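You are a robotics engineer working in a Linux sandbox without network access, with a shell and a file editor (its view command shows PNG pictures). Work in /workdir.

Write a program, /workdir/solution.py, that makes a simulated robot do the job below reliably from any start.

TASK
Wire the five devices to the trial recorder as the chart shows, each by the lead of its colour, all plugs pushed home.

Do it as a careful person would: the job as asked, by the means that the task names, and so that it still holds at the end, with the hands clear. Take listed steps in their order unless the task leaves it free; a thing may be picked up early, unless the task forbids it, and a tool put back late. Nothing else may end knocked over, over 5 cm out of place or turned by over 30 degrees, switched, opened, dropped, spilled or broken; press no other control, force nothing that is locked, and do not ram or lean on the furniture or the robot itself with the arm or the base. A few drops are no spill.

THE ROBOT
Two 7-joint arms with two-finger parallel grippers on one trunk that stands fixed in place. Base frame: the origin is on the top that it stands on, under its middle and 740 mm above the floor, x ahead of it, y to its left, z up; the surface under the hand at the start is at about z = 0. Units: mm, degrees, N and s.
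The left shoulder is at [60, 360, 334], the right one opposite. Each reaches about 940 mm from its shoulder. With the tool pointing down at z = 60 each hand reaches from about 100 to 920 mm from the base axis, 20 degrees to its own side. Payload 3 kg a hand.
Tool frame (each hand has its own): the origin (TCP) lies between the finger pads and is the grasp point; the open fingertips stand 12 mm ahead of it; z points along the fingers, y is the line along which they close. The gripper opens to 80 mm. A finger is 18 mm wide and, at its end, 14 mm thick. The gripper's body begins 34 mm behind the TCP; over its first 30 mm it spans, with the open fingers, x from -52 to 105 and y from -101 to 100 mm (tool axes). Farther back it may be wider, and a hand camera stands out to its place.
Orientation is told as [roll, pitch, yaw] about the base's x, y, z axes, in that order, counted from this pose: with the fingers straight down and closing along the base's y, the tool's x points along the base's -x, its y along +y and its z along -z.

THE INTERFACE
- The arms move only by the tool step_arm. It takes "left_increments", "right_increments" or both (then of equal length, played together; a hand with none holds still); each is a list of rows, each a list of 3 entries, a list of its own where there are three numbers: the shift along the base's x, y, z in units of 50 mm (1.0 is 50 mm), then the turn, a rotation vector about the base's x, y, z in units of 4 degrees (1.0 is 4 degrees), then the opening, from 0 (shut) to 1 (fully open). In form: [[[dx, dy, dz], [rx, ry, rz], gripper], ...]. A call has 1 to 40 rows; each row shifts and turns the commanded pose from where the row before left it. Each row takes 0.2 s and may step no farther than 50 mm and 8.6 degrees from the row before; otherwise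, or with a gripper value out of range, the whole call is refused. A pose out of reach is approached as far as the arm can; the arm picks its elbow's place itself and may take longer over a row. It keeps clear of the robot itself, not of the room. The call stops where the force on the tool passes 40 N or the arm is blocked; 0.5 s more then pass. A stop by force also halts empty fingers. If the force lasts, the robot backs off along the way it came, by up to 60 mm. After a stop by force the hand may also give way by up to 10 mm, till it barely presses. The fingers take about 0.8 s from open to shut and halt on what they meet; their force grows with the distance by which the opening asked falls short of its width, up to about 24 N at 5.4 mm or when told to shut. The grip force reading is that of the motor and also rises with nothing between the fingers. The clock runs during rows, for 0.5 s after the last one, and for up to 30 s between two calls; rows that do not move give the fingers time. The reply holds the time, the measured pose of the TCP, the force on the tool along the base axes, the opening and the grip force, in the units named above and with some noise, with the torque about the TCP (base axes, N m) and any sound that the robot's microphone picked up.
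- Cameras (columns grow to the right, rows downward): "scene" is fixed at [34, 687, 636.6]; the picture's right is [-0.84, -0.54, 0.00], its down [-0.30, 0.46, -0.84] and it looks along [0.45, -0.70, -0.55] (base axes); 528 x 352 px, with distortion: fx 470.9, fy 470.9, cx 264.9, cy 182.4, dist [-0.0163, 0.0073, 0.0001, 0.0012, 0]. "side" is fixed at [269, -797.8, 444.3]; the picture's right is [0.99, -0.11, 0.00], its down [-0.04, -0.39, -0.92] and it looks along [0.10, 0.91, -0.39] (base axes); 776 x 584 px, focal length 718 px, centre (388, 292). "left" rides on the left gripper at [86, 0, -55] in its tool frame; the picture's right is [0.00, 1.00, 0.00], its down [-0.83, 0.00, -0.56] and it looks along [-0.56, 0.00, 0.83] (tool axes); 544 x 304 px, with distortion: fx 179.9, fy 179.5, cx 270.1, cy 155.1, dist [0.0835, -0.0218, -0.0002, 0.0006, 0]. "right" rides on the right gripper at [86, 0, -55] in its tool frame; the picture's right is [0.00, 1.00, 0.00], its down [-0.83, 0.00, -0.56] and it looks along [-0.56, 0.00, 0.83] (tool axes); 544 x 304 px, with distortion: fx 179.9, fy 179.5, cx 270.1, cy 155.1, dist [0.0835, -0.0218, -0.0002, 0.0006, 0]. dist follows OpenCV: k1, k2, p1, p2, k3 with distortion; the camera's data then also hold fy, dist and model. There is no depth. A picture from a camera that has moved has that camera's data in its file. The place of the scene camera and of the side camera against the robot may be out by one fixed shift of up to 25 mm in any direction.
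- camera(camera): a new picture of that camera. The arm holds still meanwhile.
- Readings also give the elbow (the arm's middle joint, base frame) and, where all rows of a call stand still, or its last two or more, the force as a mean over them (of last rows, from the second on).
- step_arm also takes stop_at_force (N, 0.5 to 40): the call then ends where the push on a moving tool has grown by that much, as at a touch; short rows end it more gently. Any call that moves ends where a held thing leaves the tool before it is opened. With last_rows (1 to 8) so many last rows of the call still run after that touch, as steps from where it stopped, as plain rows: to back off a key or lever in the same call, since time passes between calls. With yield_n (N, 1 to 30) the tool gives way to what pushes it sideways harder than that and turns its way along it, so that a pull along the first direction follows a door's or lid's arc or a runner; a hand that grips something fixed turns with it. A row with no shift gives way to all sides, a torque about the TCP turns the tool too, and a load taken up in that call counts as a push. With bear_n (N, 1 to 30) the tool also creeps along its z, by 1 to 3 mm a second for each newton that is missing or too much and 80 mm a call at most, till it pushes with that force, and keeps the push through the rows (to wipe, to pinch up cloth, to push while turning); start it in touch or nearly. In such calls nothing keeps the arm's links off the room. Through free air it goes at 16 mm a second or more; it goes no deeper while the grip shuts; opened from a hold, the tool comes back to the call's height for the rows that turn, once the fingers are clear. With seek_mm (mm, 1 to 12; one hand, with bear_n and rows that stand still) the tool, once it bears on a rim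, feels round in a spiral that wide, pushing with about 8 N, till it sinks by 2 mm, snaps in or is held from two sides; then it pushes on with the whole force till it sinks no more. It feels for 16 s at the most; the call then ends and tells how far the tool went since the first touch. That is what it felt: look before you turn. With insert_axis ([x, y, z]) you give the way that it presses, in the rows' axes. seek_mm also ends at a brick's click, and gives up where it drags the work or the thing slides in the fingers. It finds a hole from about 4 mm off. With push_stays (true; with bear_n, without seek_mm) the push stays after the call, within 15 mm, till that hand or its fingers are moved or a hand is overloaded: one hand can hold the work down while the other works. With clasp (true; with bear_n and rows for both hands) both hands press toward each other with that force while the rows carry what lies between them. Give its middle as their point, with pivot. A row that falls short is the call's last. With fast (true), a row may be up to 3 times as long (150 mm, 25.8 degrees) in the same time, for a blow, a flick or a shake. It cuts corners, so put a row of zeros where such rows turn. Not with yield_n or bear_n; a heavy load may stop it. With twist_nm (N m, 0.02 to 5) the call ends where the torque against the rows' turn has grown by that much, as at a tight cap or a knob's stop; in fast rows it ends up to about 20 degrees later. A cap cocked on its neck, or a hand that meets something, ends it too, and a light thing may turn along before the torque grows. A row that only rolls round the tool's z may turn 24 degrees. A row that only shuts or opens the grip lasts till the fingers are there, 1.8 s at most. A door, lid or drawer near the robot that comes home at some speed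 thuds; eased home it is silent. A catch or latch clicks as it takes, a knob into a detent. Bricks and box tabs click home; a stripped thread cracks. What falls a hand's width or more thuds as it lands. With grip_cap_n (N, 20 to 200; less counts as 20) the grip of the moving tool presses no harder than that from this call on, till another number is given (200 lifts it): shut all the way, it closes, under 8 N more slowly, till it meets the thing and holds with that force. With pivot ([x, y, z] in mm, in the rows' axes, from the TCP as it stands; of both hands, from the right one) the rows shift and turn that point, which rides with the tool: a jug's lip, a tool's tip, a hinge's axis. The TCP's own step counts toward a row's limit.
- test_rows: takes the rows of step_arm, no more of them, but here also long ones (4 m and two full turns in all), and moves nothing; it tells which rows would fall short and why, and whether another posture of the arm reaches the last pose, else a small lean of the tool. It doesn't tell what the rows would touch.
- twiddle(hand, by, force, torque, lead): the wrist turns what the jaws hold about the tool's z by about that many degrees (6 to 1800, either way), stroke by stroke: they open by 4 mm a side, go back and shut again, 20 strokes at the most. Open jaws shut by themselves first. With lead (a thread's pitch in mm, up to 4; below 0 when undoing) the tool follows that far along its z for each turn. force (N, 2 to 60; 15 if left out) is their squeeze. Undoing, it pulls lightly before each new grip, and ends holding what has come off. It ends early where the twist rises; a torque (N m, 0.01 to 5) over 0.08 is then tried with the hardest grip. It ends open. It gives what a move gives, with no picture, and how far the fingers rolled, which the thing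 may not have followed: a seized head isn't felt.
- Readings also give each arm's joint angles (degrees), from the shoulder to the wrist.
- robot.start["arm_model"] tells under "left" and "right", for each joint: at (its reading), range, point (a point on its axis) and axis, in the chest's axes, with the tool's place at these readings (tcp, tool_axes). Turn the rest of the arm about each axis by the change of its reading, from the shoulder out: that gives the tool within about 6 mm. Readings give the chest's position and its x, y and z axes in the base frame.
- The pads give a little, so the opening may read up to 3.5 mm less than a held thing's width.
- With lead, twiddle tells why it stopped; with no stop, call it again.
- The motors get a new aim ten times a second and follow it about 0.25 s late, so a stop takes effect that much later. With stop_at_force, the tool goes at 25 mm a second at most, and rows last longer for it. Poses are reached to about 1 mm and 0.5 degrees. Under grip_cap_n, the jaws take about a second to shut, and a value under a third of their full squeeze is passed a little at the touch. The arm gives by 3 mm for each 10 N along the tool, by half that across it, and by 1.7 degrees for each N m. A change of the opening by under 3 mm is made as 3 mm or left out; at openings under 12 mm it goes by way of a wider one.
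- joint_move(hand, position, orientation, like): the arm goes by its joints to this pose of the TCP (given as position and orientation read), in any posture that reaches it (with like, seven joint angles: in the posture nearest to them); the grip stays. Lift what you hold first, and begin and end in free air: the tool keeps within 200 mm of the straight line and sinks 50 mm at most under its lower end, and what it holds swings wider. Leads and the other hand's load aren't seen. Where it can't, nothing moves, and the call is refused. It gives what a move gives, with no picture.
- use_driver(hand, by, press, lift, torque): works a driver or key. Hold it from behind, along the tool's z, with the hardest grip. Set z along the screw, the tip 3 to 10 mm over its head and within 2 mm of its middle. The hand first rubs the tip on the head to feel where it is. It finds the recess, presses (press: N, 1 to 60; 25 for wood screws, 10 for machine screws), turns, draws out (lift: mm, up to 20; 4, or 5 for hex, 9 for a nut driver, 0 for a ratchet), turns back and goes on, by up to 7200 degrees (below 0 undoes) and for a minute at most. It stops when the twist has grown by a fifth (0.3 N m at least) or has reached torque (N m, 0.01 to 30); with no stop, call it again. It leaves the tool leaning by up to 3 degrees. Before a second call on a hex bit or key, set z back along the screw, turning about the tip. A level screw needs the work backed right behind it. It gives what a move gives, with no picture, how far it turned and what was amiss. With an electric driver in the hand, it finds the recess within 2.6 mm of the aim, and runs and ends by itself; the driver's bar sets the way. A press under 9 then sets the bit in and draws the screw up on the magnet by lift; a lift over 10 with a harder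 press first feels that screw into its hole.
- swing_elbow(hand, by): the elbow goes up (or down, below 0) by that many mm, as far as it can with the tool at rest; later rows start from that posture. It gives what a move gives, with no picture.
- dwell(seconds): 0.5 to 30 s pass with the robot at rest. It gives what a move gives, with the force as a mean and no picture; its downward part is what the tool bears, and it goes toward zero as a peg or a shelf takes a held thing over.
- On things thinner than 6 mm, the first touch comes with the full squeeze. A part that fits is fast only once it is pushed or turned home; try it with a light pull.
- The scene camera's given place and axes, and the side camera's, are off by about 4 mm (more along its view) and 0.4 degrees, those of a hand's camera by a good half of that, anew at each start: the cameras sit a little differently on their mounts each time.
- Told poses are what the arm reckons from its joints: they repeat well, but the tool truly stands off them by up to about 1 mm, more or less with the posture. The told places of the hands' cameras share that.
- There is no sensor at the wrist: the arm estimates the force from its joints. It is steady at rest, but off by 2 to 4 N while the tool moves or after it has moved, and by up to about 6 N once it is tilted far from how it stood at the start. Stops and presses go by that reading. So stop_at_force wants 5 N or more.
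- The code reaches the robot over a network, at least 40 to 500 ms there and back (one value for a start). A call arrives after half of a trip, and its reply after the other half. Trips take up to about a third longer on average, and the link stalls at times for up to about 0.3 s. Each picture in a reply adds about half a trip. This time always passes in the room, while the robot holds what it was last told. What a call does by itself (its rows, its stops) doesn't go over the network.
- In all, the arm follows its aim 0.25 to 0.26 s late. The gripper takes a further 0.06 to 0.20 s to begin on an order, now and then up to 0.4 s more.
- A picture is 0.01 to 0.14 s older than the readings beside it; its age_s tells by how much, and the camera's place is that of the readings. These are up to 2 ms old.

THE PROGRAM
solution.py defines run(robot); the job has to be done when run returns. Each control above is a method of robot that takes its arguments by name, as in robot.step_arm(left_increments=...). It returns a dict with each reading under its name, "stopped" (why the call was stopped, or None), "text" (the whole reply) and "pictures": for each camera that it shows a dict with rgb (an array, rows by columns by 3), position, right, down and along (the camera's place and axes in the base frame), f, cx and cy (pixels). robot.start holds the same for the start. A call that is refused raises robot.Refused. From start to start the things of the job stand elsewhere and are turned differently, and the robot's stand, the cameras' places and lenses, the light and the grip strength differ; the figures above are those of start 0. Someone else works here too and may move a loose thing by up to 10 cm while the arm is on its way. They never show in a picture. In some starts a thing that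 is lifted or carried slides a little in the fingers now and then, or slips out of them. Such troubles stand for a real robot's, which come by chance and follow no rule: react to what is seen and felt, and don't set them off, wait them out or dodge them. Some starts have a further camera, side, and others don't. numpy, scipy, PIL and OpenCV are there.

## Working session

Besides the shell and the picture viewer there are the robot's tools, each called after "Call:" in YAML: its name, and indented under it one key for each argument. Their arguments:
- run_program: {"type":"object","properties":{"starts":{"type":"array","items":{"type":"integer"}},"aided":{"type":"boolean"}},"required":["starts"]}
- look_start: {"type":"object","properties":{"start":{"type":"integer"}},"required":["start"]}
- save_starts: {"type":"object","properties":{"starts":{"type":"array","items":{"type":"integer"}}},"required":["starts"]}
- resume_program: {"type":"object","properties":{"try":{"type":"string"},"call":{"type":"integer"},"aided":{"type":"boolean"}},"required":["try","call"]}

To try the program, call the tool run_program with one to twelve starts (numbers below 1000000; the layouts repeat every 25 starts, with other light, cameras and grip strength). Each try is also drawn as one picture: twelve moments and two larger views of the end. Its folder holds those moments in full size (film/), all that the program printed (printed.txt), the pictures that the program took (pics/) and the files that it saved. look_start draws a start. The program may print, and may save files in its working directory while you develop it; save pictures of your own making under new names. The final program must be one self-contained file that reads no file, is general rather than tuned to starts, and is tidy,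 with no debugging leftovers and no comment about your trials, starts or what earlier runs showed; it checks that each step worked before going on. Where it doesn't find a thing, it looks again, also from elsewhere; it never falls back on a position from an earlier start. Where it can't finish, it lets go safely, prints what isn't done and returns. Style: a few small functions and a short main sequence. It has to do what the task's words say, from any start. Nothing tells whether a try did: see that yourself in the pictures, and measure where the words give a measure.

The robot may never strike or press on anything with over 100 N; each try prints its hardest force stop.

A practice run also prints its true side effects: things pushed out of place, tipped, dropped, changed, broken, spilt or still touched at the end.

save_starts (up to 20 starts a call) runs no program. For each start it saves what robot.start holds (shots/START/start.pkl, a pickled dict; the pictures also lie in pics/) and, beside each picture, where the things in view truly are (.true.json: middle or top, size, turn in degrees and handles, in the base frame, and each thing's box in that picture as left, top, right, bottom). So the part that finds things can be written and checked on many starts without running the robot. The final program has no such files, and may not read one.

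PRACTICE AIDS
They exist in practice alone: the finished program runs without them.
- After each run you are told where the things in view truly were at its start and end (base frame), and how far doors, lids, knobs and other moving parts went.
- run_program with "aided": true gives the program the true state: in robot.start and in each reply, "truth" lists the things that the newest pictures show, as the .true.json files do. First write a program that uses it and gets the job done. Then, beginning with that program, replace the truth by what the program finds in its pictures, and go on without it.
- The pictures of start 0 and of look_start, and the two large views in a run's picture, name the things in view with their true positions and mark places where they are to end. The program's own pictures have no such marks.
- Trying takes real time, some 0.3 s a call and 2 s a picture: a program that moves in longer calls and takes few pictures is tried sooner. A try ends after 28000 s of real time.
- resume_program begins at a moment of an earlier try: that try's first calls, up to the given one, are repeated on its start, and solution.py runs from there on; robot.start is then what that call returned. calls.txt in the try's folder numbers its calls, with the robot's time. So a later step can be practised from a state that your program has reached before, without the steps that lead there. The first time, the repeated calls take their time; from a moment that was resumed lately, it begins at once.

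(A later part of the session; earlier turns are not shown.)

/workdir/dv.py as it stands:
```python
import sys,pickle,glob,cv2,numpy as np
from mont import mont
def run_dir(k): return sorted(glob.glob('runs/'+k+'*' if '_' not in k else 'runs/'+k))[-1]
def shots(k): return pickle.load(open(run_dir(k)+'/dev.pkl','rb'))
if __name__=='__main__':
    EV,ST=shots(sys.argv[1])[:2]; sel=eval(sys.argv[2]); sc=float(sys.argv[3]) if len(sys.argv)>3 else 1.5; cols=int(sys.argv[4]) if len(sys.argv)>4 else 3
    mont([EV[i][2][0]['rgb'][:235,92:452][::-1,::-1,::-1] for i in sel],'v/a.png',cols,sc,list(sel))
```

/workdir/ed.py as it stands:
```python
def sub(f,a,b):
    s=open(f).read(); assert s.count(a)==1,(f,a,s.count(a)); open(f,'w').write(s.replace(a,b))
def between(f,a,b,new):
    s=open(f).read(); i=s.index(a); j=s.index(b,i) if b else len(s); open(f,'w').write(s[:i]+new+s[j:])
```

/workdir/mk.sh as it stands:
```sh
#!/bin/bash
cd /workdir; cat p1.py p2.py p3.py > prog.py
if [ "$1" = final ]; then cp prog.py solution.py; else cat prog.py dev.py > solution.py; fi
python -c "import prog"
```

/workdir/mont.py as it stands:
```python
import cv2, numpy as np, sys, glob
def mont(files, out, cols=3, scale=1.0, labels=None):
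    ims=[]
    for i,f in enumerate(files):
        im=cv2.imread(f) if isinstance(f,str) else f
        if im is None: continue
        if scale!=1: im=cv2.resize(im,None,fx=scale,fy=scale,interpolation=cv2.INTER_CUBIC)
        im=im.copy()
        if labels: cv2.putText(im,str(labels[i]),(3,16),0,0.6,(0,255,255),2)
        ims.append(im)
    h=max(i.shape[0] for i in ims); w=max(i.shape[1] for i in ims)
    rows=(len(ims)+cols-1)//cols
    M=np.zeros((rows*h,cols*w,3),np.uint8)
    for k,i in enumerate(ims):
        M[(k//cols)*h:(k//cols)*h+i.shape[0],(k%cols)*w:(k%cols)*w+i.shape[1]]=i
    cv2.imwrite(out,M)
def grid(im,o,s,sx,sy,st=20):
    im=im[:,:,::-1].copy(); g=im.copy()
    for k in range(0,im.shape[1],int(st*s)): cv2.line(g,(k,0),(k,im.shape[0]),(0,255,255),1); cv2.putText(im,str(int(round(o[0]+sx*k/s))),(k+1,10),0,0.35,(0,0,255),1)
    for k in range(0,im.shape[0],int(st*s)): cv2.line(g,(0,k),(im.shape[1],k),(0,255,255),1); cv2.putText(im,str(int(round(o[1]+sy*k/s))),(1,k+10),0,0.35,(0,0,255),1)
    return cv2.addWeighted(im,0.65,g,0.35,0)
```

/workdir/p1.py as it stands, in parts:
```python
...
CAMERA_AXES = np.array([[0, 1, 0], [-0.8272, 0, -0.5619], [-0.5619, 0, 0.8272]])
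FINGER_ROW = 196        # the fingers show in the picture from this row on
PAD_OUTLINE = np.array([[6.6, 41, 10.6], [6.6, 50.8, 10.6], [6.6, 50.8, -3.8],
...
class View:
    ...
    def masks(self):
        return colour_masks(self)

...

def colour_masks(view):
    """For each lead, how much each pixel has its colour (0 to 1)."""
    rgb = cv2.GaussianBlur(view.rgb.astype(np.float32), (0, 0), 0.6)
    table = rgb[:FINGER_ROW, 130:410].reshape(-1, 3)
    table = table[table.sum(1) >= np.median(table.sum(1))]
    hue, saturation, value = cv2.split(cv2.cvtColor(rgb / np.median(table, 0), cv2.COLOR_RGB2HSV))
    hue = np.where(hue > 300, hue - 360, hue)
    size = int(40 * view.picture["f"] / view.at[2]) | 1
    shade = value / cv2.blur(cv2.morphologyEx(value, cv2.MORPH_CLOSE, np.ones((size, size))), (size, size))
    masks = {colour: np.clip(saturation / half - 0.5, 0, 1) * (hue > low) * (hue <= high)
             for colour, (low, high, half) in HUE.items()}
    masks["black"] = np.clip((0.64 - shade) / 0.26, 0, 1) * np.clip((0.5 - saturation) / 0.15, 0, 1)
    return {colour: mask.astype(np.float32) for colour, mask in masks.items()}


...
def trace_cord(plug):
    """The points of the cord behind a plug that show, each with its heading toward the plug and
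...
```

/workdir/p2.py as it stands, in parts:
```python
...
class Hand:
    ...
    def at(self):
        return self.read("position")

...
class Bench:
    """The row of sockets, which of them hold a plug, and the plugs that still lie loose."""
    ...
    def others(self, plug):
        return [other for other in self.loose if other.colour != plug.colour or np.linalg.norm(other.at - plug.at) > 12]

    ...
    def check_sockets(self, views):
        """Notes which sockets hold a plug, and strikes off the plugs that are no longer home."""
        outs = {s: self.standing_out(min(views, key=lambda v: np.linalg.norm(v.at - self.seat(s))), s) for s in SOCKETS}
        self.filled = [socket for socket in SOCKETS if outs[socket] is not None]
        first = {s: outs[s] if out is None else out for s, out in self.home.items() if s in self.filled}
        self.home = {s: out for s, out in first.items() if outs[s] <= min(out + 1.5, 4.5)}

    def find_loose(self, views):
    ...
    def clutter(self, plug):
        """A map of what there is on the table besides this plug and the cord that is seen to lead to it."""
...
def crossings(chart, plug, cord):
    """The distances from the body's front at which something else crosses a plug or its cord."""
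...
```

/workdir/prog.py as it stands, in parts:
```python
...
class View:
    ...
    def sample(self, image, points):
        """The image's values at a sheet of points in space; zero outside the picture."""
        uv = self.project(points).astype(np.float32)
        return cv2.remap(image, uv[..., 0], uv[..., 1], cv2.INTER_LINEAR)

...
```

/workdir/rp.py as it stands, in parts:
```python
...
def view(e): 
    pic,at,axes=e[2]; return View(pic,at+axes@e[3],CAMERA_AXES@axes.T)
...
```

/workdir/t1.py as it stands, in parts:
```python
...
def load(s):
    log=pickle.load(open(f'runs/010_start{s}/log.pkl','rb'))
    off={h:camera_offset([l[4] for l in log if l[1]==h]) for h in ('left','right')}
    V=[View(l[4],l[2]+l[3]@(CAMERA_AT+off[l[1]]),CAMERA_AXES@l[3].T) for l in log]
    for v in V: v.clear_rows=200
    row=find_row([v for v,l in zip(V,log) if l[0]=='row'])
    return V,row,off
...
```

```bash
cd /workdir && cat > wb2.py <<'EOF'
import pickle,numpy as np,glob,sys
R=[]
for f in glob.glob('shots/*/start.pkl'):
    s=pickle.load(open(f,'rb'))
    for c,p in s['pictures'].items():
        t=p['rgb'].reshape(-1,3).astype(float); u=t[t.sum(1)>=np.percentile(t.sum(1),70)]; m=np.median(u,0)
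        R.append((f.split('/')[1],c,m,(t>=253).mean(0).round(2)))
R.sort(key=lambda r:-r[2].max()/r[2].min()); print(len(R))
for r in R[:6]: print(*r)
R.sort(key=lambda r:-r[3].max()); print()
for r in R[:6]: print(*r)
R.sort(key=lambda r:r[2].max()); print()
for r in R[:4]: print(*r)
EOF
python wb2.py; python - <<'EOF'
import sys; sys.path.insert(0,'/workdir')
from dv import *
EV,ST=shots('050_start127')[:2]
pickle.dump((EV[:60],[s for s in ST if s[0]<54]),open('wb127.pkl','wb'))
for i,e in enumerate(EV[:34]):
    if e[1]=='right':
        rgb=e[2][0]['rgb']; t=rgb[:196,130:410].reshape(-1,3).astype(float); u=t[t.sum(1)>=np.median(t.sum(1))]
        a=rgb.reshape(-1,3).astype(float); ok=(a.max(1)<245)&(a.min(1)>12)
        print(i,np.median(u,0),(t>=250).mean(0).round(2),'unclipped %.2f'%ok.mean(),np.median(a[ok]/a[ok][:,1:2],0).round(2))
rgb=EV[9][2][0]['rgb'].reshape(-1,3).astype(float)
for g in range(40,250,20):
    k=abs(rgb[:,1]-g)<5; print(g,k.sum(),np.median(rgb[k],0))
EOF
```

```text
180
127 right [ 96. 218. 255.] [0.   0.   0.27]
6 left [227. 191. 164.] [0.01 0.   0.  ]
5018 side [206. 179. 152.] [0.02 0.   0.  ]
5017 right [202. 186. 158.] [0. 0. 0.]
5009 right [175. 158. 137.] [0. 0. 0.]
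5002 scene [218. 201. 177.] [0.01 0.01 0.  ]

127 right [ 96. 218. 255.] [0.   0.   0.27]
5012 right [255. 255. 254.] [0.26 0.24 0.21]
11 right [254. 253. 234.] [0.17 0.15 0.07]
5012 side [245. 249. 251.] [0.05 0.11 0.13]
2 right [249. 236. 217.] [0.12 0.05 0.  ]
20 left [232. 241. 239.] [0.   0.08 0.08]

21 right [132. 125. 116.] [0. 0. 0.]
5010 scene [137. 137. 136.] [0. 0. 0.]
19 scene [146. 142. 130.] [0. 0. 0.]
5000 left [148. 149. 141.] [0. 0. 0.]
4 [106. 239. 255.] [0.   0.09 0.83] unclipped 0.38 [0.4  1.   1.42]
5 [ 98. 223. 255.] [0.   0.   0.66] unclipped 0.37 [0.41 1.   1.44]
6 [102. 230. 255.] [0.   0.   0.57] unclipped 0.43 [0.43 1.   1.42]
7 [ 85. 193. 254.] [0.   0.   0.44] unclipped 0.57 [0.43 1.   1.39]
9 [115. 254. 255.] [0.   0.41 0.8 ] unclipped 0.27 [0.41 1.   1.41]
10 [ 94. 213. 255.] [0.   0.   0.71] unclipped 0.41 [0.43 1.   1.39]
12 [104. 236. 255.] [0.   0.01 0.75] unclipped 0.32 [0.42 1.   1.41]
15 [104. 234. 255.] [0.   0.02 0.74] unclipped 0.33 [0.42 1.   1.41]
18 [ 95. 217. 255.] [0.   0.   0.69] unclipped 0.39 [0.42 1.   1.42]
19 [ 82. 189. 255.] [0.   0.   0.54] unclipped 0.41 [0.42 1.   1.43]
21 [104. 236. 255.] [0.   0.02 0.75] unclipped 0.32 [0.41 1.   1.41]
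24 [103. 233. 255.] [0.   0.02 0.75] unclipped 0.32 [0.41 1.   1.41]
25 [ 85. 196. 255.] [0.  0.  0.6] unclipped 0.41 [0.42 1.   1.43]
27 [109. 245. 255.] [0.   0.17 0.79] unclipped 0.30 [0.41 1.   1.41]
29 [ 97. 221. 255.] [0.   0.   0.63] unclipped 0.45 [0.42 1.   1.43]
30 [ 85. 195. 255.] [0.  0.  0.6] unclipped 0.39 [0.43 1.   1.43]
32 [103. 232. 255.] [0.   0.01 0.75] unclipped 0.32 [0.42 1.   1.42]
33 [ 88. 200. 255.] [0.   0.   0.73] unclipped 0.39 [0.42 1.   1.43]
40 194 [10. 40. 62.]
60 2666 [19. 61. 94.]
80 3582 [ 31.  81. 119.]
100 1646 [ 38.  99. 142.]
120 2569 [ 48. 120. 171.]
140 2705 [ 59. 140. 192.]
160 3066 [ 69. 160. 220.]
180 4379 [ 80. 181. 247.]
200 9192 [ 89. 200. 254.]
220 14817 [ 97. 220. 255.]
240 12849 [106. 240. 255.]
```

```bash
cd /workdir && mkdir -p old50 && cp p1.py p2.py p3.py old50/ && python - <<'EOF'
from ed import *
sub('p1.py','''def colour_masks(view):
    """For each lead, how much each pixel has its colour (0 to 1)."""
    rgb = cv2.GaussianBlur(view.rgb.astype(np.float32), (0, 0), 0.6)
''','''def balanced(rgb):
    """The picture without its colour cast.  A channel that is burnt out is filled in from the others."""
    light, burnt = rgb + np.float32(GAMMA_OFFSET), rgb >= 245
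    sound = light[~burnt.any(2)]
    light /= np.median(sound / sound.mean(1, keepdims=True), 0)
    filled = np.where(burnt, np.inf, light).min(2, keepdims=True).clip(light, light.max(2, keepdims=True))
    return np.maximum(filled - GAMMA_OFFSET, 0)


def colour_masks(view):
    """For each lead, how much each pixel has its colour (0 to 1)."""
    rgb = cv2.GaussianBlur(balanced(view.rgb), (0, 0), 0.6)
''')
sub('p1.py','''FINGER_ROW = 196 ''','''GAMMA_OFFSET = 14       # with this added, a pixel's values scale with the camera's gains
FINGER_ROW = 196 ''')
EOF
./mk.sh; cat > wb3.py <<'EOF'
from rp import *
import pickle
EV,ST=pickle.load(open('wb127.pkl','rb'))
def paint(v):
    m=np.full((304,544,3),255.)
    for c,col in dict(green=(0,200,0),blue=(255,0,0),orange=(0,160,255),red=(0,0,255),black=(0,0,0)).items():
        k=v.masks[c][...,None]; m=m*(1-k)+k*np.array(col)
    return m[::-1,::-1].astype(np.uint8)
ims=[]
for k in (9,10,33):
    v=view(EV[k]); B=balanced(v.rgb); print(B.dtype); ims.append(np.hstack([v.rgb[::-1,::-1,::-1],(B*.8).clip(0,255).astype(np.uint8)[::-1,::-1,::-1],paint(v)]))
cv2.imwrite('v/a.png',np.vstack(ims))
for st in ST[:10]:
    b=Bench(st[1]); V=[view(e) for e in EV[st[0]:st[0]+2]]; b.check_sockets(V); b.find_loose(V)
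    print(st[0],len(b.filled),' '.join('%s(%.0f,%.0f,%.0f|%.2f|%d)'%(p.colour[:3],*p.at[:2],p.yaw,p.fit,len(crossings(b.clutter(p),p,trace_cord(p)))) for p in b.loose))
EOF
python wb3.py
```

```text
float32
float32
float32
8 0 gre(354,74,-10|0.92|2) gre(347,26,-10|0.92|0) blu(337,186,5|0.94|0) blu(341,138,4|0.92|0) ora(401,-92,16|0.87|0) ora(388,-46,17|0.88|2) red(414,-320,-27|0.88|19) red(392,-363,-27|0.88|55) bla(341,-214,7|0.88|24) bla(335,-166,6|0.82|20)
11 0 gre(354,74,-10|0.93|1) gre(347,26,-10|0.93|1) blu(337,186,5|0.94|0) blu(340,137,4|0.92|0) ora(400,-93,16|0.86|0) ora(346,-34,25|0.93|2) red(414,-321,-27|0.89|9) red(392,-363,-27|0.88|53) bla(340,-214,7|0.83|28) bla(334,-167,7|0.82|32)
14 0 gre(354,73,-10|0.92|1) gre(347,26,-10|0.93|1) blu(337,185,4|0.93|0) blu(340,137,4|0.92|0) ora(400,-93,15|0.86|0) ora(309,-18,34|0.91|2) red(414,-320,-26|0.88|9) red(392,-363,-28|0.87|55) bla(341,-214,7|0.88|25) bla(335,-166,7|0.82|27)
17 0 gre(337,75,-13|0.93|3) gre(274,15,-20|0.94|6) blu(337,186,3|0.94|0) blu(338,139,-4|0.91|0) ora(400,-93,15|0.86|0) ora(310,-18,34|0.91|2) red(414,-320,-27|0.88|10) red(391,-363,-28|0.89|58) bla(340,-214,7|0.88|29) bla(334,-167,7|0.83|27)
20 0 gre(246,102,-14|0.92|1) gre(272,16,-20|0.94|1) blu(337,186,3|0.94|0) blu(338,139,-4|0.91|0) ora(400,-93,15|0.86|1) ora(312,-16,37|0.89|1) red(414,-321,-27|0.88|12) red(392,-364,-28|0.88|54) bla(341,-214,7|0.87|27) bla(335,-167,7|0.81|28)
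23 0 gre(245,102,-14|0.92|1) gre(272,16,-20|0.94|2) blu(336,186,3|0.93|0) blu(338,138,-3|0.91|0) ora(397,-93,14|0.86|2) ora(253,-19,42|0.89|3) red(413,-320,-27|0.88|15) red(391,-363,-27|0.87|57) bla(340,-214,7|0.89|30) bla(334,-167,9|0.85|26)
26 0 gre(187,129,7|0.93|0) gre(254,21,-8|0.93|2) blu(337,186,3|0.93|0) blu(338,139,-4|0.90|0) ora(397,-93,15|0.88|0) ora(254,-19,42|0.90|2) red(414,-320,-27|0.89|9) red(391,-363,-27|0.89|54) bla(340,-214,7|0.88|32) bla(334,-167,8|0.87|31)
31 1 gre(188,129,7|0.93|0) gre(255,21,-8|0.93|2) blu(341,138,-16|0.91|0) ora(397,-93,13|0.86|0) ora(254,-19,42|0.89|4) red(414,-320,-27|0.88|12) red(391,-363,-27|0.88|59) bla(340,-214,7|0.88|45) bla(335,-167,9|0.82|36)
34 2 gre(187,129,7|0.93|1) gre(255,21,-8|0.94|2) ora(397,-93,14|0.88|0) ora(253,-18,42|0.89|3) red(414,-320,-27|0.88|19) red(391,-363,-27|0.88|59) bla(335,-167,9|0.88|35) bla(340,-214,7|0.86|54)
37 3 gre(187,128,7|0.92|0) gre(255,21,-8|0.94|2) ora(397,-93,14|0.88|0) ora(254,-20,42|0.89|2) red(393,-361,-39|0.89|52) bla(341,-214,7|0.88|46) bla(335,-167,10|0.86|58)
```

View /workdir/v/a.png

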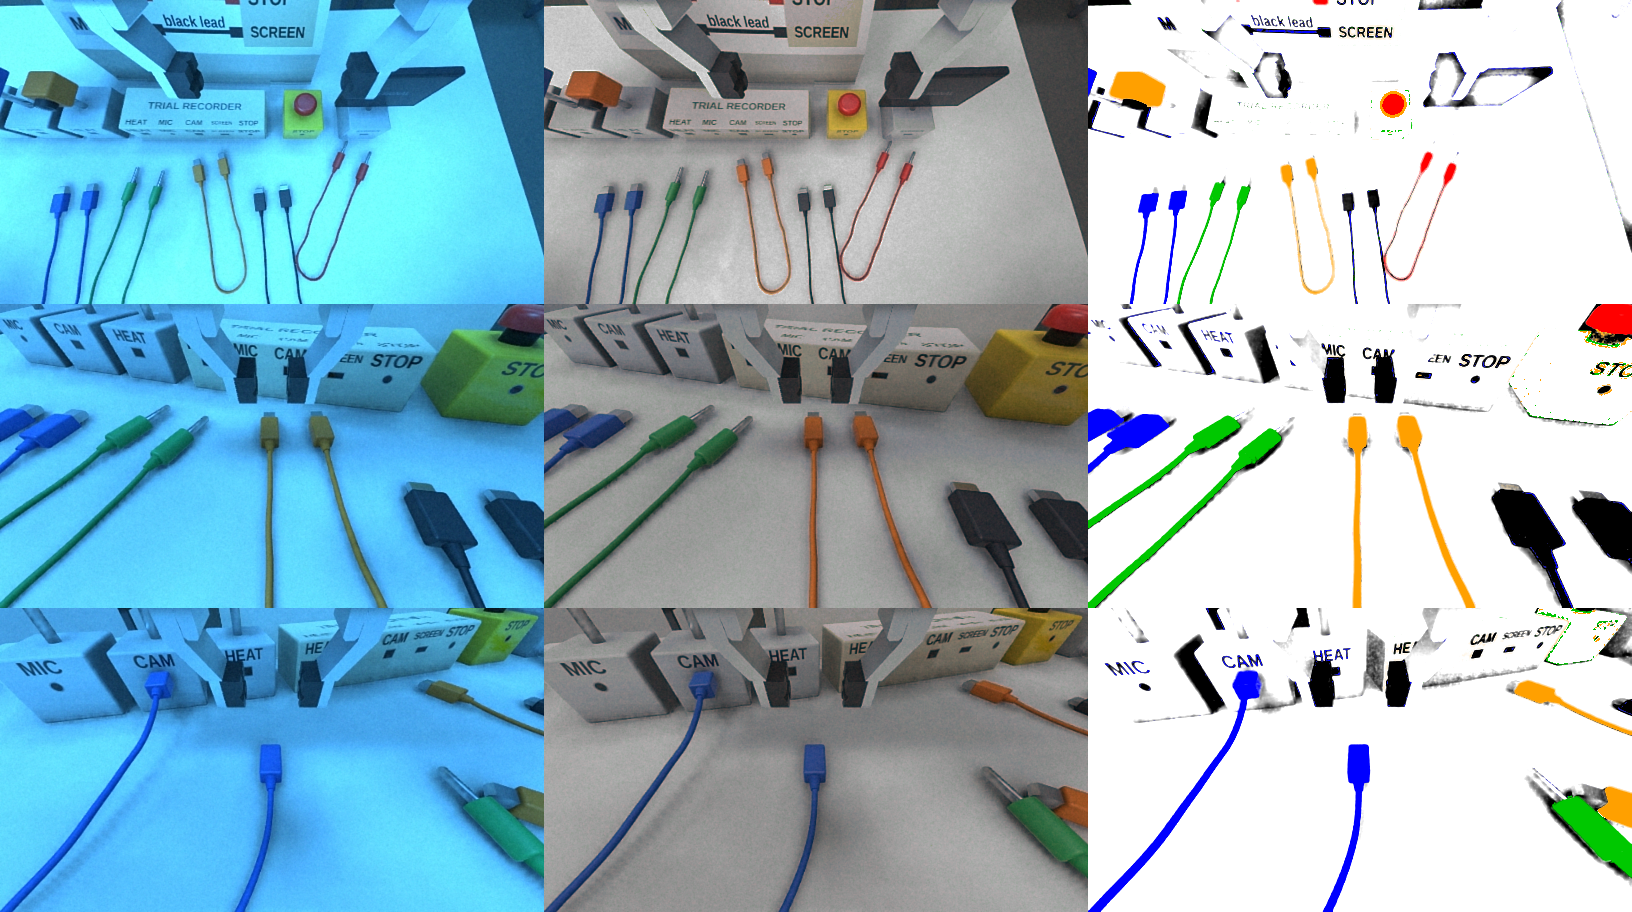

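```bash
cd /workdir && cat > wb4.py <<'EOF'
from rp import *
import prog,pickle
EV,ST=pickle.load(open('wb127.pkl','rb')); S=pickle.load(open('wb.pkl','rb'))
def make(sig):
    def balanced(rgb):
        light, burnt = rgb + np.float32(14), rgb >= 245
        sound = light[~burnt.any(2)]
        cast=np.median(sound / cv2.cvtColor(sound[None],cv2.COLOR_RGB2GRAY).T, 0)
        grey=cv2.cvtColor(light,cv2.COLOR_RGB2GRAY)
        detail=(grey-cv2.GaussianBlur(grey,(0,0),sig))[...,None] if sig else 0
        light=(light-detail)/cast+detail
        filled = np.where(burnt, np.inf, light).min(2, keepdims=True).clip(light, light.max(2, keepdims=True))
        return np.maximum(filled - 14, 0)
    return balanced
if __name__=='__main__':
  for sig in (0,.6,.8,1,1.2,1.5,2):
    prog.balanced=make(sig); out=[]
    for st in ST[:1]+ST[5:6]+ST[8:9]:
        b=Bench(st[1]); V=[view(e) for e in EV[st[0]:st[0]+2]]; b.check_sockets(V); b.find_loose(V)
        out.append(' '.join('%s%d'%(p.colour[:3],len(crossings(b.clutter(p),p,trace_cord(p)))) for p in b.loose))
    v=view(EV[9]); B=cv2.GaussianBlur(prog.balanced(v.rgb),(0,0),.6)
    res=[]
    for p in b.loose:
        if p.colour in('black','red'):
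            l=np.array([a for a,_,d in trace_cord(p) if 60<d<140])[None]; res.append(np.median(v.sample(B,l)[0],0).round())
    print(sig,*res,v.sample(B,np.array([[[300,-120,0]]]))[0,0].round(),'\n   ','\n    '.join(out))
EOF
python wb4.py
```

```text
0 [160. 127. 122.] [137. 104. 101.] [227. 224. 224.] [ 72.  97. 100.] [185. 146. 118.] 
    gre2 gre0 blu0 blu0 ora0 ora2 red19 red56 bla24 bla21
    gre1 gre2 blu0 blu0 ora2 ora3 red15 red57 bla30 bla26
    gre1 gre2 ora0 ora3 red23 red59 bla35 bla54
0.6 [144. 106. 100.] [145. 100.  96.] [225. 223. 222.] [77. 92. 92.] [188. 146. 117.] 
    gre1 gre1 blu0 blu0 ora0 ora1 red17 red44 bla24 bla20
    gre0 gre0 blu0 blu0 ora2 ora2 red7 red24 bla29 bla26
    gre0 gre3 ora0 ora0 red8 red39 bla33 bla50
0.8 [152. 105.  97.] [150. 100.  94.] [225. 224. 224.] [84. 94. 92.] [190. 146. 116.] 
    gre3 gre2 blu0 blu0 ora0 ora1 red16 red38 bla14 bla12
    gre0 gre0 blu0 blu0 ora2 ora2 red4 red4 bla21 bla18
    gre0 gre1 ora0 ora0 red4 red3 bla26 bla30
1 [158. 107.  96.] [157. 101.  91.] [223. 222. 222.] [89. 92. 89.] [192. 145. 115.] 
    gre5 gre2 blu0 blu0 ora0 ora1 red16 red43 bla8 bla2
    gre0 gre2 blu0 blu0 ora2 ora2 red4 red1 bla9 bla9
    gre0 gre1 ora0 ora0 red3 red0 bla11 bla9
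1.2 [162. 105.  93.] [162. 100.  89.] [221. 221. 221.] [95. 92. 86.] [195. 145. 114.] 
    gre4 gre2 blu0 blu0 ora0 ora1 red15 red45 bla6 bla0
    gre0 gre2 blu0 blu0 ora1 ora2 red4 red4 bla7 bla9
    gre0 gre1 ora0 ora0 red3 red0 bla7 bla8
1.5 [170. 104.  90.] [170.  99.  86.] [217. 219. 216.] [104.  92.  84.] [198. 145. 112.] 
    gre4 gre2 blu0 blu0 ora0 ora1 red15 red44 bla8 bla3
    gre0 gre1 blu0 blu0 ora0 ora3 red2 red3 bla10 bla12
    gre0 gre1 ora1 ora0 red2 red0 bla9 bla15
2 [178. 100.  84.] [179.  93.  80.] [213. 221. 213.] [113.  88.  77.] [203. 144. 110.] 
    gre4 gre2 blu0 blu0 ora0 ora1 red15 red43 bla18 bla12
    gre0 gre1 blu0 blu0 ora1 ora3 red1 red4 bla22 bla21
    gre0 gre1 ora3 ora4 red2 red0 bla23 bla26
```

```bash
cd /workdir && ls && wc -l p1.py p2.py p3.py dev.py && cat p1.py
```

```text
base.py
cal1.py
cal2.py
cal3.py
callat.py
cam.py
course.py
course2.py
dev.py
dv.py
e1.py
ed.py
exp.py
fk.py
ins.py
kin.py
lay.py
lays.py
mk.sh
mkres.sh
mont.py
old
old17
old39
old48
old49
old50
ou.py
ou2.py
p1.py
p2.py
p3.py
pics
prog.py
res.py
rp.py
runs
shots
show.py
sm.py
solution.py
start0
t0.py
t1.py
t10.py
t11.py
t12.py
t2.py
t3.py
t4.py
t5.py
t6.py
t7.py
t8.py
t9.py
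ta.py
tb.py
tc.py
top.py
v
views.pkl
wb.pkl
wb.py
wb127.pkl
wb2.py
wb3.py
wb4.py
x.py
xs.py
z.py
  353 p1.py
  459 p2.py
  284 p3.py
   73 dev.py
 1169 total
"""Wires the five devices to the trial recorder, each by the lead of its colour.

Both hand cameras are calibrated on the finger pads and then find the row of sockets.  After
that the program repeats: look over the table, choose the plug that is easiest to take, and
either plug it in or first lay it where it can be taken properly.  Units are mm and degrees.
"""
from collections import namedtuple
from contextlib import suppress
from functools import cached_property
from itertools import combinations, permutations, product, takewhile

import cv2
import numpy as np
from scipy.ndimage import map_coordinates
from scipy.optimize import least_squares
from scipy.spatial import ConvexHull, distance_matrix
from scipy.spatial.transform import Rotation
from scipy.special import expit

# ---------------------------------------------------------------- the equipment

Kind = namedtuple("Kind", "width height tip round hole")
JACK = Kind(15.0, 15.0, 30.0, True, (7.5, 7.5))
SQUARE = Kind(17.0, 14.0, 13.0, False, (13.0, 10.5))
FLAT = Kind(21.0, 12.0, 9.0, False, (15.0, 6.0))
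BODY, CORD = 32.0, 4.0      # the length of a plug's body, the thickness of a cord
LEAD = 440.0                # how far apart the fronts of a lead's two bodies can be drawn
KIND = {"green": JACK, "blue": SQUARE, "orange": SQUARE, "red": JACK, "black": FLAT}
# A colour's range of hue, and the saturation of a pixel that it half covers.
HUE = {"green": (50, 182, 0.27), "blue": (182, 260, 0.34), "orange": (11, 40, 0.38), "red": (-25, 11, 0.35)}
CHART = {"MIC": "green", "CAM": "blue", "HEAT": "orange", "STOP": "red", "SCREEN": "black"}

# A socket: its place along the row from the recorder's middle, and how far the hand has to
# lean back and how far back it has to hold the plug to stay clear of what stands above.
Socket = namedtuple("Socket", "unit label along lean hold")
SOCKETS = [Socket("device", "MIC", 355, 10, 16), Socket("device", "CAM", 270, 22, 26),
           Socket("device", "HEAT", 185, 16, 26), Socket("recorder", "HEAT", 96, 4, 16),
           Socket("recorder", "MIC", 48, 4, 16), Socket("recorder", "CAM", 0, 4, 16),
           Socket("recorder", "SCREEN", -48, 4, 16), Socket("recorder", "STOP", -96, 4, 16),
           Socket("device", "STOP", -195, 16, 21), Socket("device", "SCREEN", -310, 10, 16)]
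SOCKET_HEIGHT = 34.8
# Cases, lenses, posts, button and monitor, as boxes (low corner, high corner) along the row.
FITTINGS = np.array([[[0, -347, -9], [90, 392, 63]], [[0, 248, 110], [90, 292, 158]],
                     [[14, 160, 0], [90, 380, 202]], [[14, -220, 0], [90, -170, 95]],
                     [[28, -392, 0], [90, -228, 178]], [[115, -330, 0], [330, 330, 350]]], float)

# ---------------------------------------------------------------- the hand

DOWN = np.diag([-1.0, 1.0, -1.0])
UP = np.array([0.0, 0.0, 1.0])
CAMERA_AT = np.array([86.0, 0.0, -55.0])
CAMERA_AXES = np.array([[0, 1, 0], [-0.8272, 0, -0.5619], [-0.5619, 0, 0.8272]])
GAMMA_OFFSET = 14       # with this added, a pixel's values scale with the camera's gains
FINGER_ROW = 196        # the fingers show in the picture from this row on
PAD_OUTLINE = np.array([[6.6, 41, 10.6], [6.6, 50.8, 10.6], [6.6, 50.8, -3.8],
                        [-13.2, 50.8, -3.8], [-13.2, 41, -3.8]])
STILL = (np.zeros(3), np.zeros(3))
SHORT_HOLD = 70        # held by its cord this near, a plug can still be carried
RELEASE = 32           # from this opening on a cord no longer clings between the fingers
ALL_CLEAR = 270        # from this height on the hand can swing without meeting the equipment
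GENTLY = {"stop_at_force": 10}
# Where each hand goes to look over the table: ahead, to its own side, up, and its lean.
OUTLOOKS = [(410, 190, 280, -20), (390, 130, 180, -5), (400, 340, 180, -5)]
PARKED = (380, 560, 300, -20)       # far enough out for the other hand to reach across

Plug = namedtuple("Plug", "colour at yaw fit view")      # at: the middle of its body
# A grasp is direct if the plug can go into its socket as it is held; else it is only laid elsewhere.
# back: the shift that first draws it out from under other cords.
Grasp = namedtuple("Grasp", "cost hand plug pose skew lean hold width opening back socket direct")


def heading(yaw):
    return np.array([np.cos(np.radians(yaw)), np.sin(np.radians(yaw)), 0.0])


def turned(yaw):
    return np.array([heading(yaw), heading(yaw + 90), UP])


def bearing(direction):
    return np.degrees(np.arctan2(direction[1], direction[0]))


def wrap(angle):
    return (angle + 180) % 360 - 180


def attitude(yaw=0.0, lean=0.0):
    """Tool axes with the camera behind the fingers and the fingers leaning ahead."""
    return Rotation.from_euler("ZY", [yaw, -lean], degrees=True).as_matrix() @ DOWN


class Pose(namedtuple("Pose", "at axes")):
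    @property
    def yaw(self):
        return bearing(np.cross(self.axes[:, 1], UP))

    def moved(self, by):
        return Pose(self.at + by, self.axes)


# ---------------------------------------------------------------- seeing

class View:
    """A hand camera's picture together with the place that it was taken from."""

    def __init__(self, picture, position, axes):
        self.picture, self.rgb, self.at, self.axes = picture, picture["rgb"], position, axes
        self.close = position[2] < 200
        self.oblique = abs(TABLE[..., 1] - position[1]) > 1.15 * position[2]

    @cached_property
    def masks(self):
        return colour_masks(self)

    def project(self, points):
        c = self.picture
        k1, k2, p1, p2, _ = c["dist"]
        q = (np.asarray(points, float) - self.at) @ self.axes.T
        depth = np.maximum(q[..., 2], np.hypot(q[..., 0], q[..., 1]) / 1.75)
        x, y = q[..., 0] / depth, q[..., 1] / depth
        r2 = x * x + y * y
        gain = 1 + k1 * r2 + k2 * r2 * r2
        u = x * gain + 2 * p1 * x * y + p2 * (r2 + 2 * x * x)
        v = y * gain + 2 * p2 * x * y + p1 * (r2 + 2 * y * y)
        return np.stack([c["f"] * u + c["cx"], c["fy"] * v + c["cy"]], -1)

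    def sample(self, image, points):
        """The image's values at a sheet of points in space; zero outside the picture."""
        uv = self.project(points).astype(np.float32)
        return cv2.remap(image, uv[..., 0], uv[..., 1], cv2.INTER_LINEAR)

    def cover(self, solids, grow=0):
        """The pixels that these convex solids cover."""
        mask = np.zeros(self.rgb.shape[:2], np.uint8)
        for corners in solids:
            cv2.fillConvexPoly(mask, cv2.convexHull(self.project(corners).round().astype(np.int32)), 1)
        return cv2.dilate(mask, np.ones((2 * grow + 1,) * 2, np.uint8)) > 0


def sheet(xs, ys, zs):
    """A two-dimensional grid of points; one of the three coordinates is a single number."""
    return np.stack(np.meshgrid(xs, ys, zs, indexing="ij"), -1).squeeze().astype(float)


TABLE = sheet(np.arange(150, 600, 2.0), np.arange(-560, 560, 2.0), 0)


def corners(low, high):
    return np.array(list(product(*zip(low, high))), float)


def camera_offset(pictures):
    """Where the camera truly sits on the hand, from the outline of the open pads."""
    greys = [cv2.GaussianBlur(p["rgb"].max(2).astype(np.float32), (0, 0), 0.8) for p in pictures]
    grey = np.max([g / np.median(g[170:260, 140:400]) for g in greys], 0)
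    steps = np.linspace(0.2, 0.8, 7)[:, None]
    points = np.concatenate([a + steps * (b - a) for a, b in zip(PAD_OUTLINE, PAD_OUTLINE[1:])])
    tangents = np.repeat(np.diff(PAD_OUTLINE, axis=0), len(steps), 0)
    points, tangents = np.r_[points, points * [1, -1, 1]], np.r_[tangents, tangents * [-1, 1, -1]]

    def outline(offset):
        view = View(pictures[0], CAMERA_AT + offset, CAMERA_AXES)
        uv = view.project(points)
        d = view.project(points + 0.01 * tangents) - uv
        return uv, np.c_[d[:, 1], -d[:, 0]] / np.linalg.norm(d, axis=1, keepdims=True)

    def contrast(uv, normal, half):
        outer, inner = (map_coordinates(grey, (uv + s * normal).T[::-1], order=1) for s in (half, -half))
        return (np.minimum(outer, 0.9) - inner).T

    tries = np.array(list(product(range(-6, 7), range(-6, 7), range(-14, 15, 2)))) @ CAMERA_AXES
    offset = max(tries, key=lambda t: contrast(*outline(t), 2.5).sum())
    for reach in (3, 2, 2):
        uv, normal = outline(offset)
        near = uv[:, None] + np.arange(-reach, reach, 0.1)[:, None] * normal[:, None]
        edge = near[np.arange(len(uv)), contrast(near, normal[:, None], 1.0).argmax(1)]
        offset = least_squares(lambda t: ((outline(t)[0] - edge) * normal).sum(1), offset,
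                               loss="soft_l1", f_scale=0.3).x
    return offset


def match_hole(view, place, kind):
    """The middle of the socket's hole near this place, and how well its shape matches."""
    step, (width, height) = 0.25, kind.hole
    ys, zs = np.arange(-20, 20, step), np.arange(-16, 16, step)
    patch = view.sample(view.rgb, place + sheet(0, ys, zs)).mean(2).astype(np.float32)
    a, b = np.meshgrid(*(np.arange(-s / 2 - 3.5, s / 2 + 3.6, step) for s in kind.hole), indexing="ij")
    rim = np.hypot(a, b) - width / 2 if kind.round else np.maximum(abs(a) - width / 2, abs(b) - height / 2)
    match = cv2.matchTemplate(patch, np.tanh(rim).astype(np.float32), cv2.TM_CCOEFF_NORMED)
    i, j = np.unravel_index(match.argmax(), match.shape)
    ray = place + [0, ys[i] - a[0, 0], zs[j] - b[0, 0]] - view.at
    return view.at + ray * (SOCKET_HEIGHT - view.at[2]) / ray[2], match.max()


def find_row(views):
    """The foot of the recorder's middle socket, or None unless the sockets show as expected."""
    along = np.array([[0, s.along, SOCKET_HEIGHT] for s in SOCKETS])
    origins = sheet(np.arange(440, 600, 1.5), np.arange(-250, 250, 1.5), 0)
    places = origins[:, :, None] + along
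    total = count = 0
    for view in views:
        grey = np.log(view.rgb.mean(2) + 10).astype(np.float32)
        spots = (cv2.GaussianBlur(grey, (0, 0), 7) - cv2.GaussianBlur(grey, (0, 0), 2)).clip(-1, 0.4)
        ahead = abs(places[..., 1] - view.at[1]) < 130
        total = total + ahead * map_coordinates(spots, view.project(places).T[::-1], order=1).T
        count = count + ahead
    score = (total / np.maximum(count, 1)).sum(-1)
    origin = origins[np.unravel_index(score.argmax(), score.shape)]
    found = []
    for socket, offset in zip(SOCKETS, along):
        view = min(views, key=lambda v: abs(v.at[1] - origin[1] - offset[1]))
        place, match = match_hole(view, origin + offset, KIND[CHART[socket.label]])
        if match > 0.8:
            found.append(place - offset)
    return np.median(found, 0) if len(found) >= 8 else None


def balanced(rgb):
    """The picture without its colour cast.  A channel that is burnt out is filled in from the others."""
    light, burnt = rgb + np.float32(GAMMA_OFFSET), rgb >= 245
    sound = light[~burnt.any(2)]
    light /= np.median(sound / sound.mean(1, keepdims=True), 0)
    filled = np.where(burnt, np.inf, light).min(2, keepdims=True).clip(light, light.max(2, keepdims=True))
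    return np.maximum(filled - GAMMA_OFFSET, 0)


def colour_masks(view):
    """For each lead, how much each pixel has its colour (0 to 1)."""
    rgb = cv2.GaussianBlur(balanced(view.rgb), (0, 0), 0.6)
    table = rgb[:FINGER_ROW, 130:410].reshape(-1, 3)
    table = table[table.sum(1) >= np.median(table.sum(1))]
    hue, saturation, value = cv2.split(cv2.cvtColor(rgb / np.median(table, 0), cv2.COLOR_RGB2HSV))
    hue = np.where(hue > 300, hue - 360, hue)
    size = int(40 * view.picture["f"] / view.at[2]) | 1
    shade = value / cv2.blur(cv2.morphologyEx(value, cv2.MORPH_CLOSE, np.ones((size, size))), (size, size))
    masks = {colour: np.clip(saturation / half - 0.5, 0, 1) * (hue > low) * (hue <= high)
             for colour, (low, high, half) in HUE.items()}
    masks["black"] = np.clip((0.64 - shade) / 0.26, 0, 1) * np.clip((0.5 - saturation) / 0.15, 0, 1)
    return {colour: mask.astype(np.float32) for colour, mask in masks.items()}


def rod(start, end, radius):
    return np.array([[x, *(radius * heading(a)[:2])] for x in (start, end) for a in range(0, 360, 30)])


def shape(kind):
    """The corners of a plug's body, of its sleeve, of the first piece of its cord and of its tip."""
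    half = np.array([BODY, kind.width, kind.height]) / 2
    body = rod(-half[0], half[0], half[1]) if kind.round else corners(-half, half)
    return body, rod(-26, -16, 3.5), rod(-38, -26, 2), rod(16, 16 + kind.tip, kind.hole[0] / 2 - 1)


SHAPE = {colour: shape(kind) for colour, kind in KIND.items()}


def solids(colour, at, yaw):
    """The parts of a plug.  If its middle is as high as half its width, it stands on its narrow side."""
    axes = turned(yaw)[[0, 2, 1]] if at[2] == KIND[colour].width / 2 else turned(yaw)
    return [at + solid @ axes for solid in SHAPE[colour]]


def comparison(view, visible, colour, near):
    """A function that draws a plug about here and gives it with the picture's own pixels."""
    window = view.cover([near + corners([-38, -38, -7], [38, 38, 7])]) & visible
    window &= sum(mask for other, mask in view.masks.items() if other not in (colour, "black")) < 0.5
    if window.sum() > 5000:
        window[::2] = window[:, ::2] = False
    pixels, seen = np.argwhere(window)[:, ::-1], view.masks[colour][window]

    def draw(at, yaw):
        hulls = [ConvexHull(view.project(solid)).equations for solid in solids(colour, at, yaw)[:3]]
        outside = np.min([(edges[:, :2] @ pixels.T + edges[:, 2:]).max(0) for edges in hulls], 0)
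        return expit(-outside / 0.6), seen

    return draw


def agreement(drawn, seen):
    return (drawn * np.minimum(drawn, seen)).sum() / ((drawn ** 2).sum() + 5)


def fit_plug(view, visible, colour, near):
    """The lying plug whose outline best explains the coloured patch near this place."""
    draw, kind = comparison(view, visible, colour, near), KIND[colour]

    def residual(q, height):
        return np.r_[np.subtract(*draw([q[0], q[1], height], q[2])), 0.05 * (q[:2] - near[:2])]

    def refine(yaw, height):
        """A pose and its misfit, doubled if the sleeve that tells the plug's back from its front is not in sight."""
        result = least_squares(residual, np.r_[near[:2], yaw], x_scale=[1, 1, 4], ftol=1e-3, max_nfev=12, args=[height])
        at, yaw = np.r_[result.x[:2], height], wrap(result.x[2])
        sleeve = view.sample(visible.astype(np.float32), at - np.array([[[22], [28], [34]]]) * heading(yaw)).mean()
        return at, yaw, result.cost * (2 - sleeve) * (1 if height == kind.height / 2 else 1.3)

    fits = []
    for height in (kind.height / 2, kind.width / 2)[:2 if view.close and kind is FLAT else 1]:
        yaw = min(range(-180, 180, 20), key=lambda a: (residual(np.r_[near[:2], a], height) ** 2).sum())
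        fits += [refine(yaw + turn, height) for turn in (0, 90, 180, 270)]
    at, yaw, _ = min(fits, key=lambda fit: fit[2])
    return Plug(colour, at, yaw, agreement(*draw(at, yaw)), view)


def find_plugs(view, visible, colour):
    """The loose plugs of this colour: patches on the table that are too thick to be cord."""
    level = TABLE + 7 * UP
    thick = cv2.blur(view.sample(view.masks[colour] * visible, level), (7, 7))
    thick[view.oblique] = 0
    plugs = []
    while thick.max() > 0.55 and len(plugs) < 4:
        near = level[np.unravel_index((thick + cv2.GaussianBlur(thick, (0, 0), 3)).argmax(), thick.shape)]
        plugs.append(fit_plug(view, visible, colour, near))
        explained = view.sample(view.cover(solids(*plugs[-1][:3]), 2).astype(np.uint8), level) > 0
        thick[explained | (np.linalg.norm(level - near, axis=2) < 12)] = 0
    return [plug for plug in plugs if plug.fit > 0.65]


def trace_cord(plug):
    """The points of the cord behind a plug that show, each with its heading toward the plug and
    its distance from the body's front.  Where other cords hide it, it is taken to run on beneath."""
    masks, turns = plug.view.masks, np.arange(-36, 37, 3)
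    own, hiding = (cv2.GaussianBlur(mask, (0, 0), 0.8) for mask in (masks[plug.colour], sum(masks.values())))
    at, yaw, points, misses = plug.at - 28 * heading(plug.yaw), plug.yaw, [], 0
    for distance in range(54, 230, 10):
        at = np.r_[at[:2], 3.5 if distance < 70 else CORD / 2]
        ahead = at - np.array([heading(yaw + turn) for turn in turns])[:, None] * np.arange(4, 19, 2)[:, None]
        seen, hidden = (plug.view.sample(mask, ahead).mean(1) for mask in (own, hiding))
        best = ((seen + 0.05 * hidden + 0.02) * (1 - (turns / 80) ** 2)).argmax()
        yaw += turns[best]
        at = at - 10 * heading(yaw)
        misses = 0 if seen[best] > 0.05 else misses + (1 if hidden[best] < 0.2 else 0.25)
        if misses > 2:
            break
        if not misses:
            points.append((at, yaw, distance))
    return points


def cord_line(plug, reach):
    """Points about a millimetre apart from a plug's back along its cord, and how well the cord shows at each."""
    points = [plug.at - behind * heading(plug.yaw) for behind in (16, 26)]
    points += [at for at, _, distance in trace_cord(plug) if distance < reach]
    line = np.linspace(points[:-1], points[1:], 10, axis=1).reshape(1, -1, 3)
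    return line[0, :, :2], plug.view.sample(plug.view.masks[plug.colour], line)[0]


def rides_on(upper, lower):
    """Whether the first plug's cord lies across the second one's so near to them that it would be dragged along."""
    (above, shown_above), (below, shown_below) = cord_line(upper, 130), cord_line(lower, 180)
    touching = distance_matrix(above, below) < 2.5
    touching[touching.any(1).argmax() + 20:] = False        # only the nearest crossing counts
    return shown_above[touching.any(1)].min(initial=1) > shown_below[touching.any(0)].min(initial=1) + 0.2
```

```bash
cd /workdir && cat wb4.py && cat mk.sh && diff old50/p1.py p1.py; diff old50/p2.py p2.py; diff old50/p3.py p3.py
```

```text
from rp import *
import prog,pickle
EV,ST=pickle.load(open('wb127.pkl','rb')); S=pickle.load(open('wb.pkl','rb'))
def make(sig):
    def balanced(rgb):
        light, burnt = rgb + np.float32(14), rgb >= 245
        sound = light[~burnt.any(2)]
        cast=np.median(sound / cv2.cvtColor(sound[None],cv2.COLOR_RGB2GRAY).T, 0)
        grey=cv2.cvtColor(light,cv2.COLOR_RGB2GRAY)
        detail=(grey-cv2.GaussianBlur(grey,(0,0),sig))[...,None] if sig else 0
        light=(light-detail)/cast+detail
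        filled = np.where(burnt, np.inf, light).min(2, keepdims=True).clip(light, light.max(2, keepdims=True))
        return np.maximum(filled - 14, 0)
    return balanced
if __name__=='__main__':
  for sig in (0,.6,.8,1,1.2,1.5,2):
    prog.balanced=make(sig); out=[]
    for st in ST[:1]+ST[5:6]+ST[8:9]:
        b=Bench(st[1]); V=[view(e) for e in EV[st[0]:st[0]+2]]; b.check_sockets(V); b.find_loose(V)
        out.append(' '.join('%s%d'%(p.colour[:3],len(crossings(b.clutter(p),p,trace_cord(p)))) for p in b.loose))
    v=view(EV[9]); B=cv2.GaussianBlur(prog.balanced(v.rgb),(0,0),.6)
    res=[]
    for p in b.loose:
        if p.colour in('black','red'):
            l=np.array([a for a,_,d in trace_cord(p) if 60<d<140])[None]; res.append(np.median(v.sample(B,l)[0],0).round())
    print(sig,*res,v.sample(B,np.array([[[300,-120,0]]]))[0,0].round(),'\n   ','\n    '.join(out))
#!/bin/bash
cd /workdir; cat p1.py p2.py p3.py > prog.py
if [ "$1" = final ]; then cp prog.py solution.py; else cat prog.py dev.py > solution.py; fi
python -c "import prog"
52a53
> GAMMA_OFFSET = 14       # with this added, a pixel's values scale with the camera's gains
217a219,227
> def balanced(rgb):
>     """The picture without its colour cast.  A channel that is burnt out is filled in from the others."""
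>     light, burnt = rgb + np.float32(GAMMA_OFFSET), rgb >= 245
>     sound = light[~burnt.any(2)]
>     light /= np.median(sound / sound.mean(1, keepdims=True), 0)
>     filled = np.where(burnt, np.inf, light).min(2, keepdims=True).clip(light, light.max(2, keepdims=True))
>     return np.maximum(filled - GAMMA_OFFSET, 0)
> 
> 
220c230
<     rgb = cv2.GaussianBlur(view.rgb.astype(np.float32), (0, 0), 0.6)
---
>     rgb = cv2.GaussianBlur(balanced(view.rgb), (0, 0), 0.6)
```

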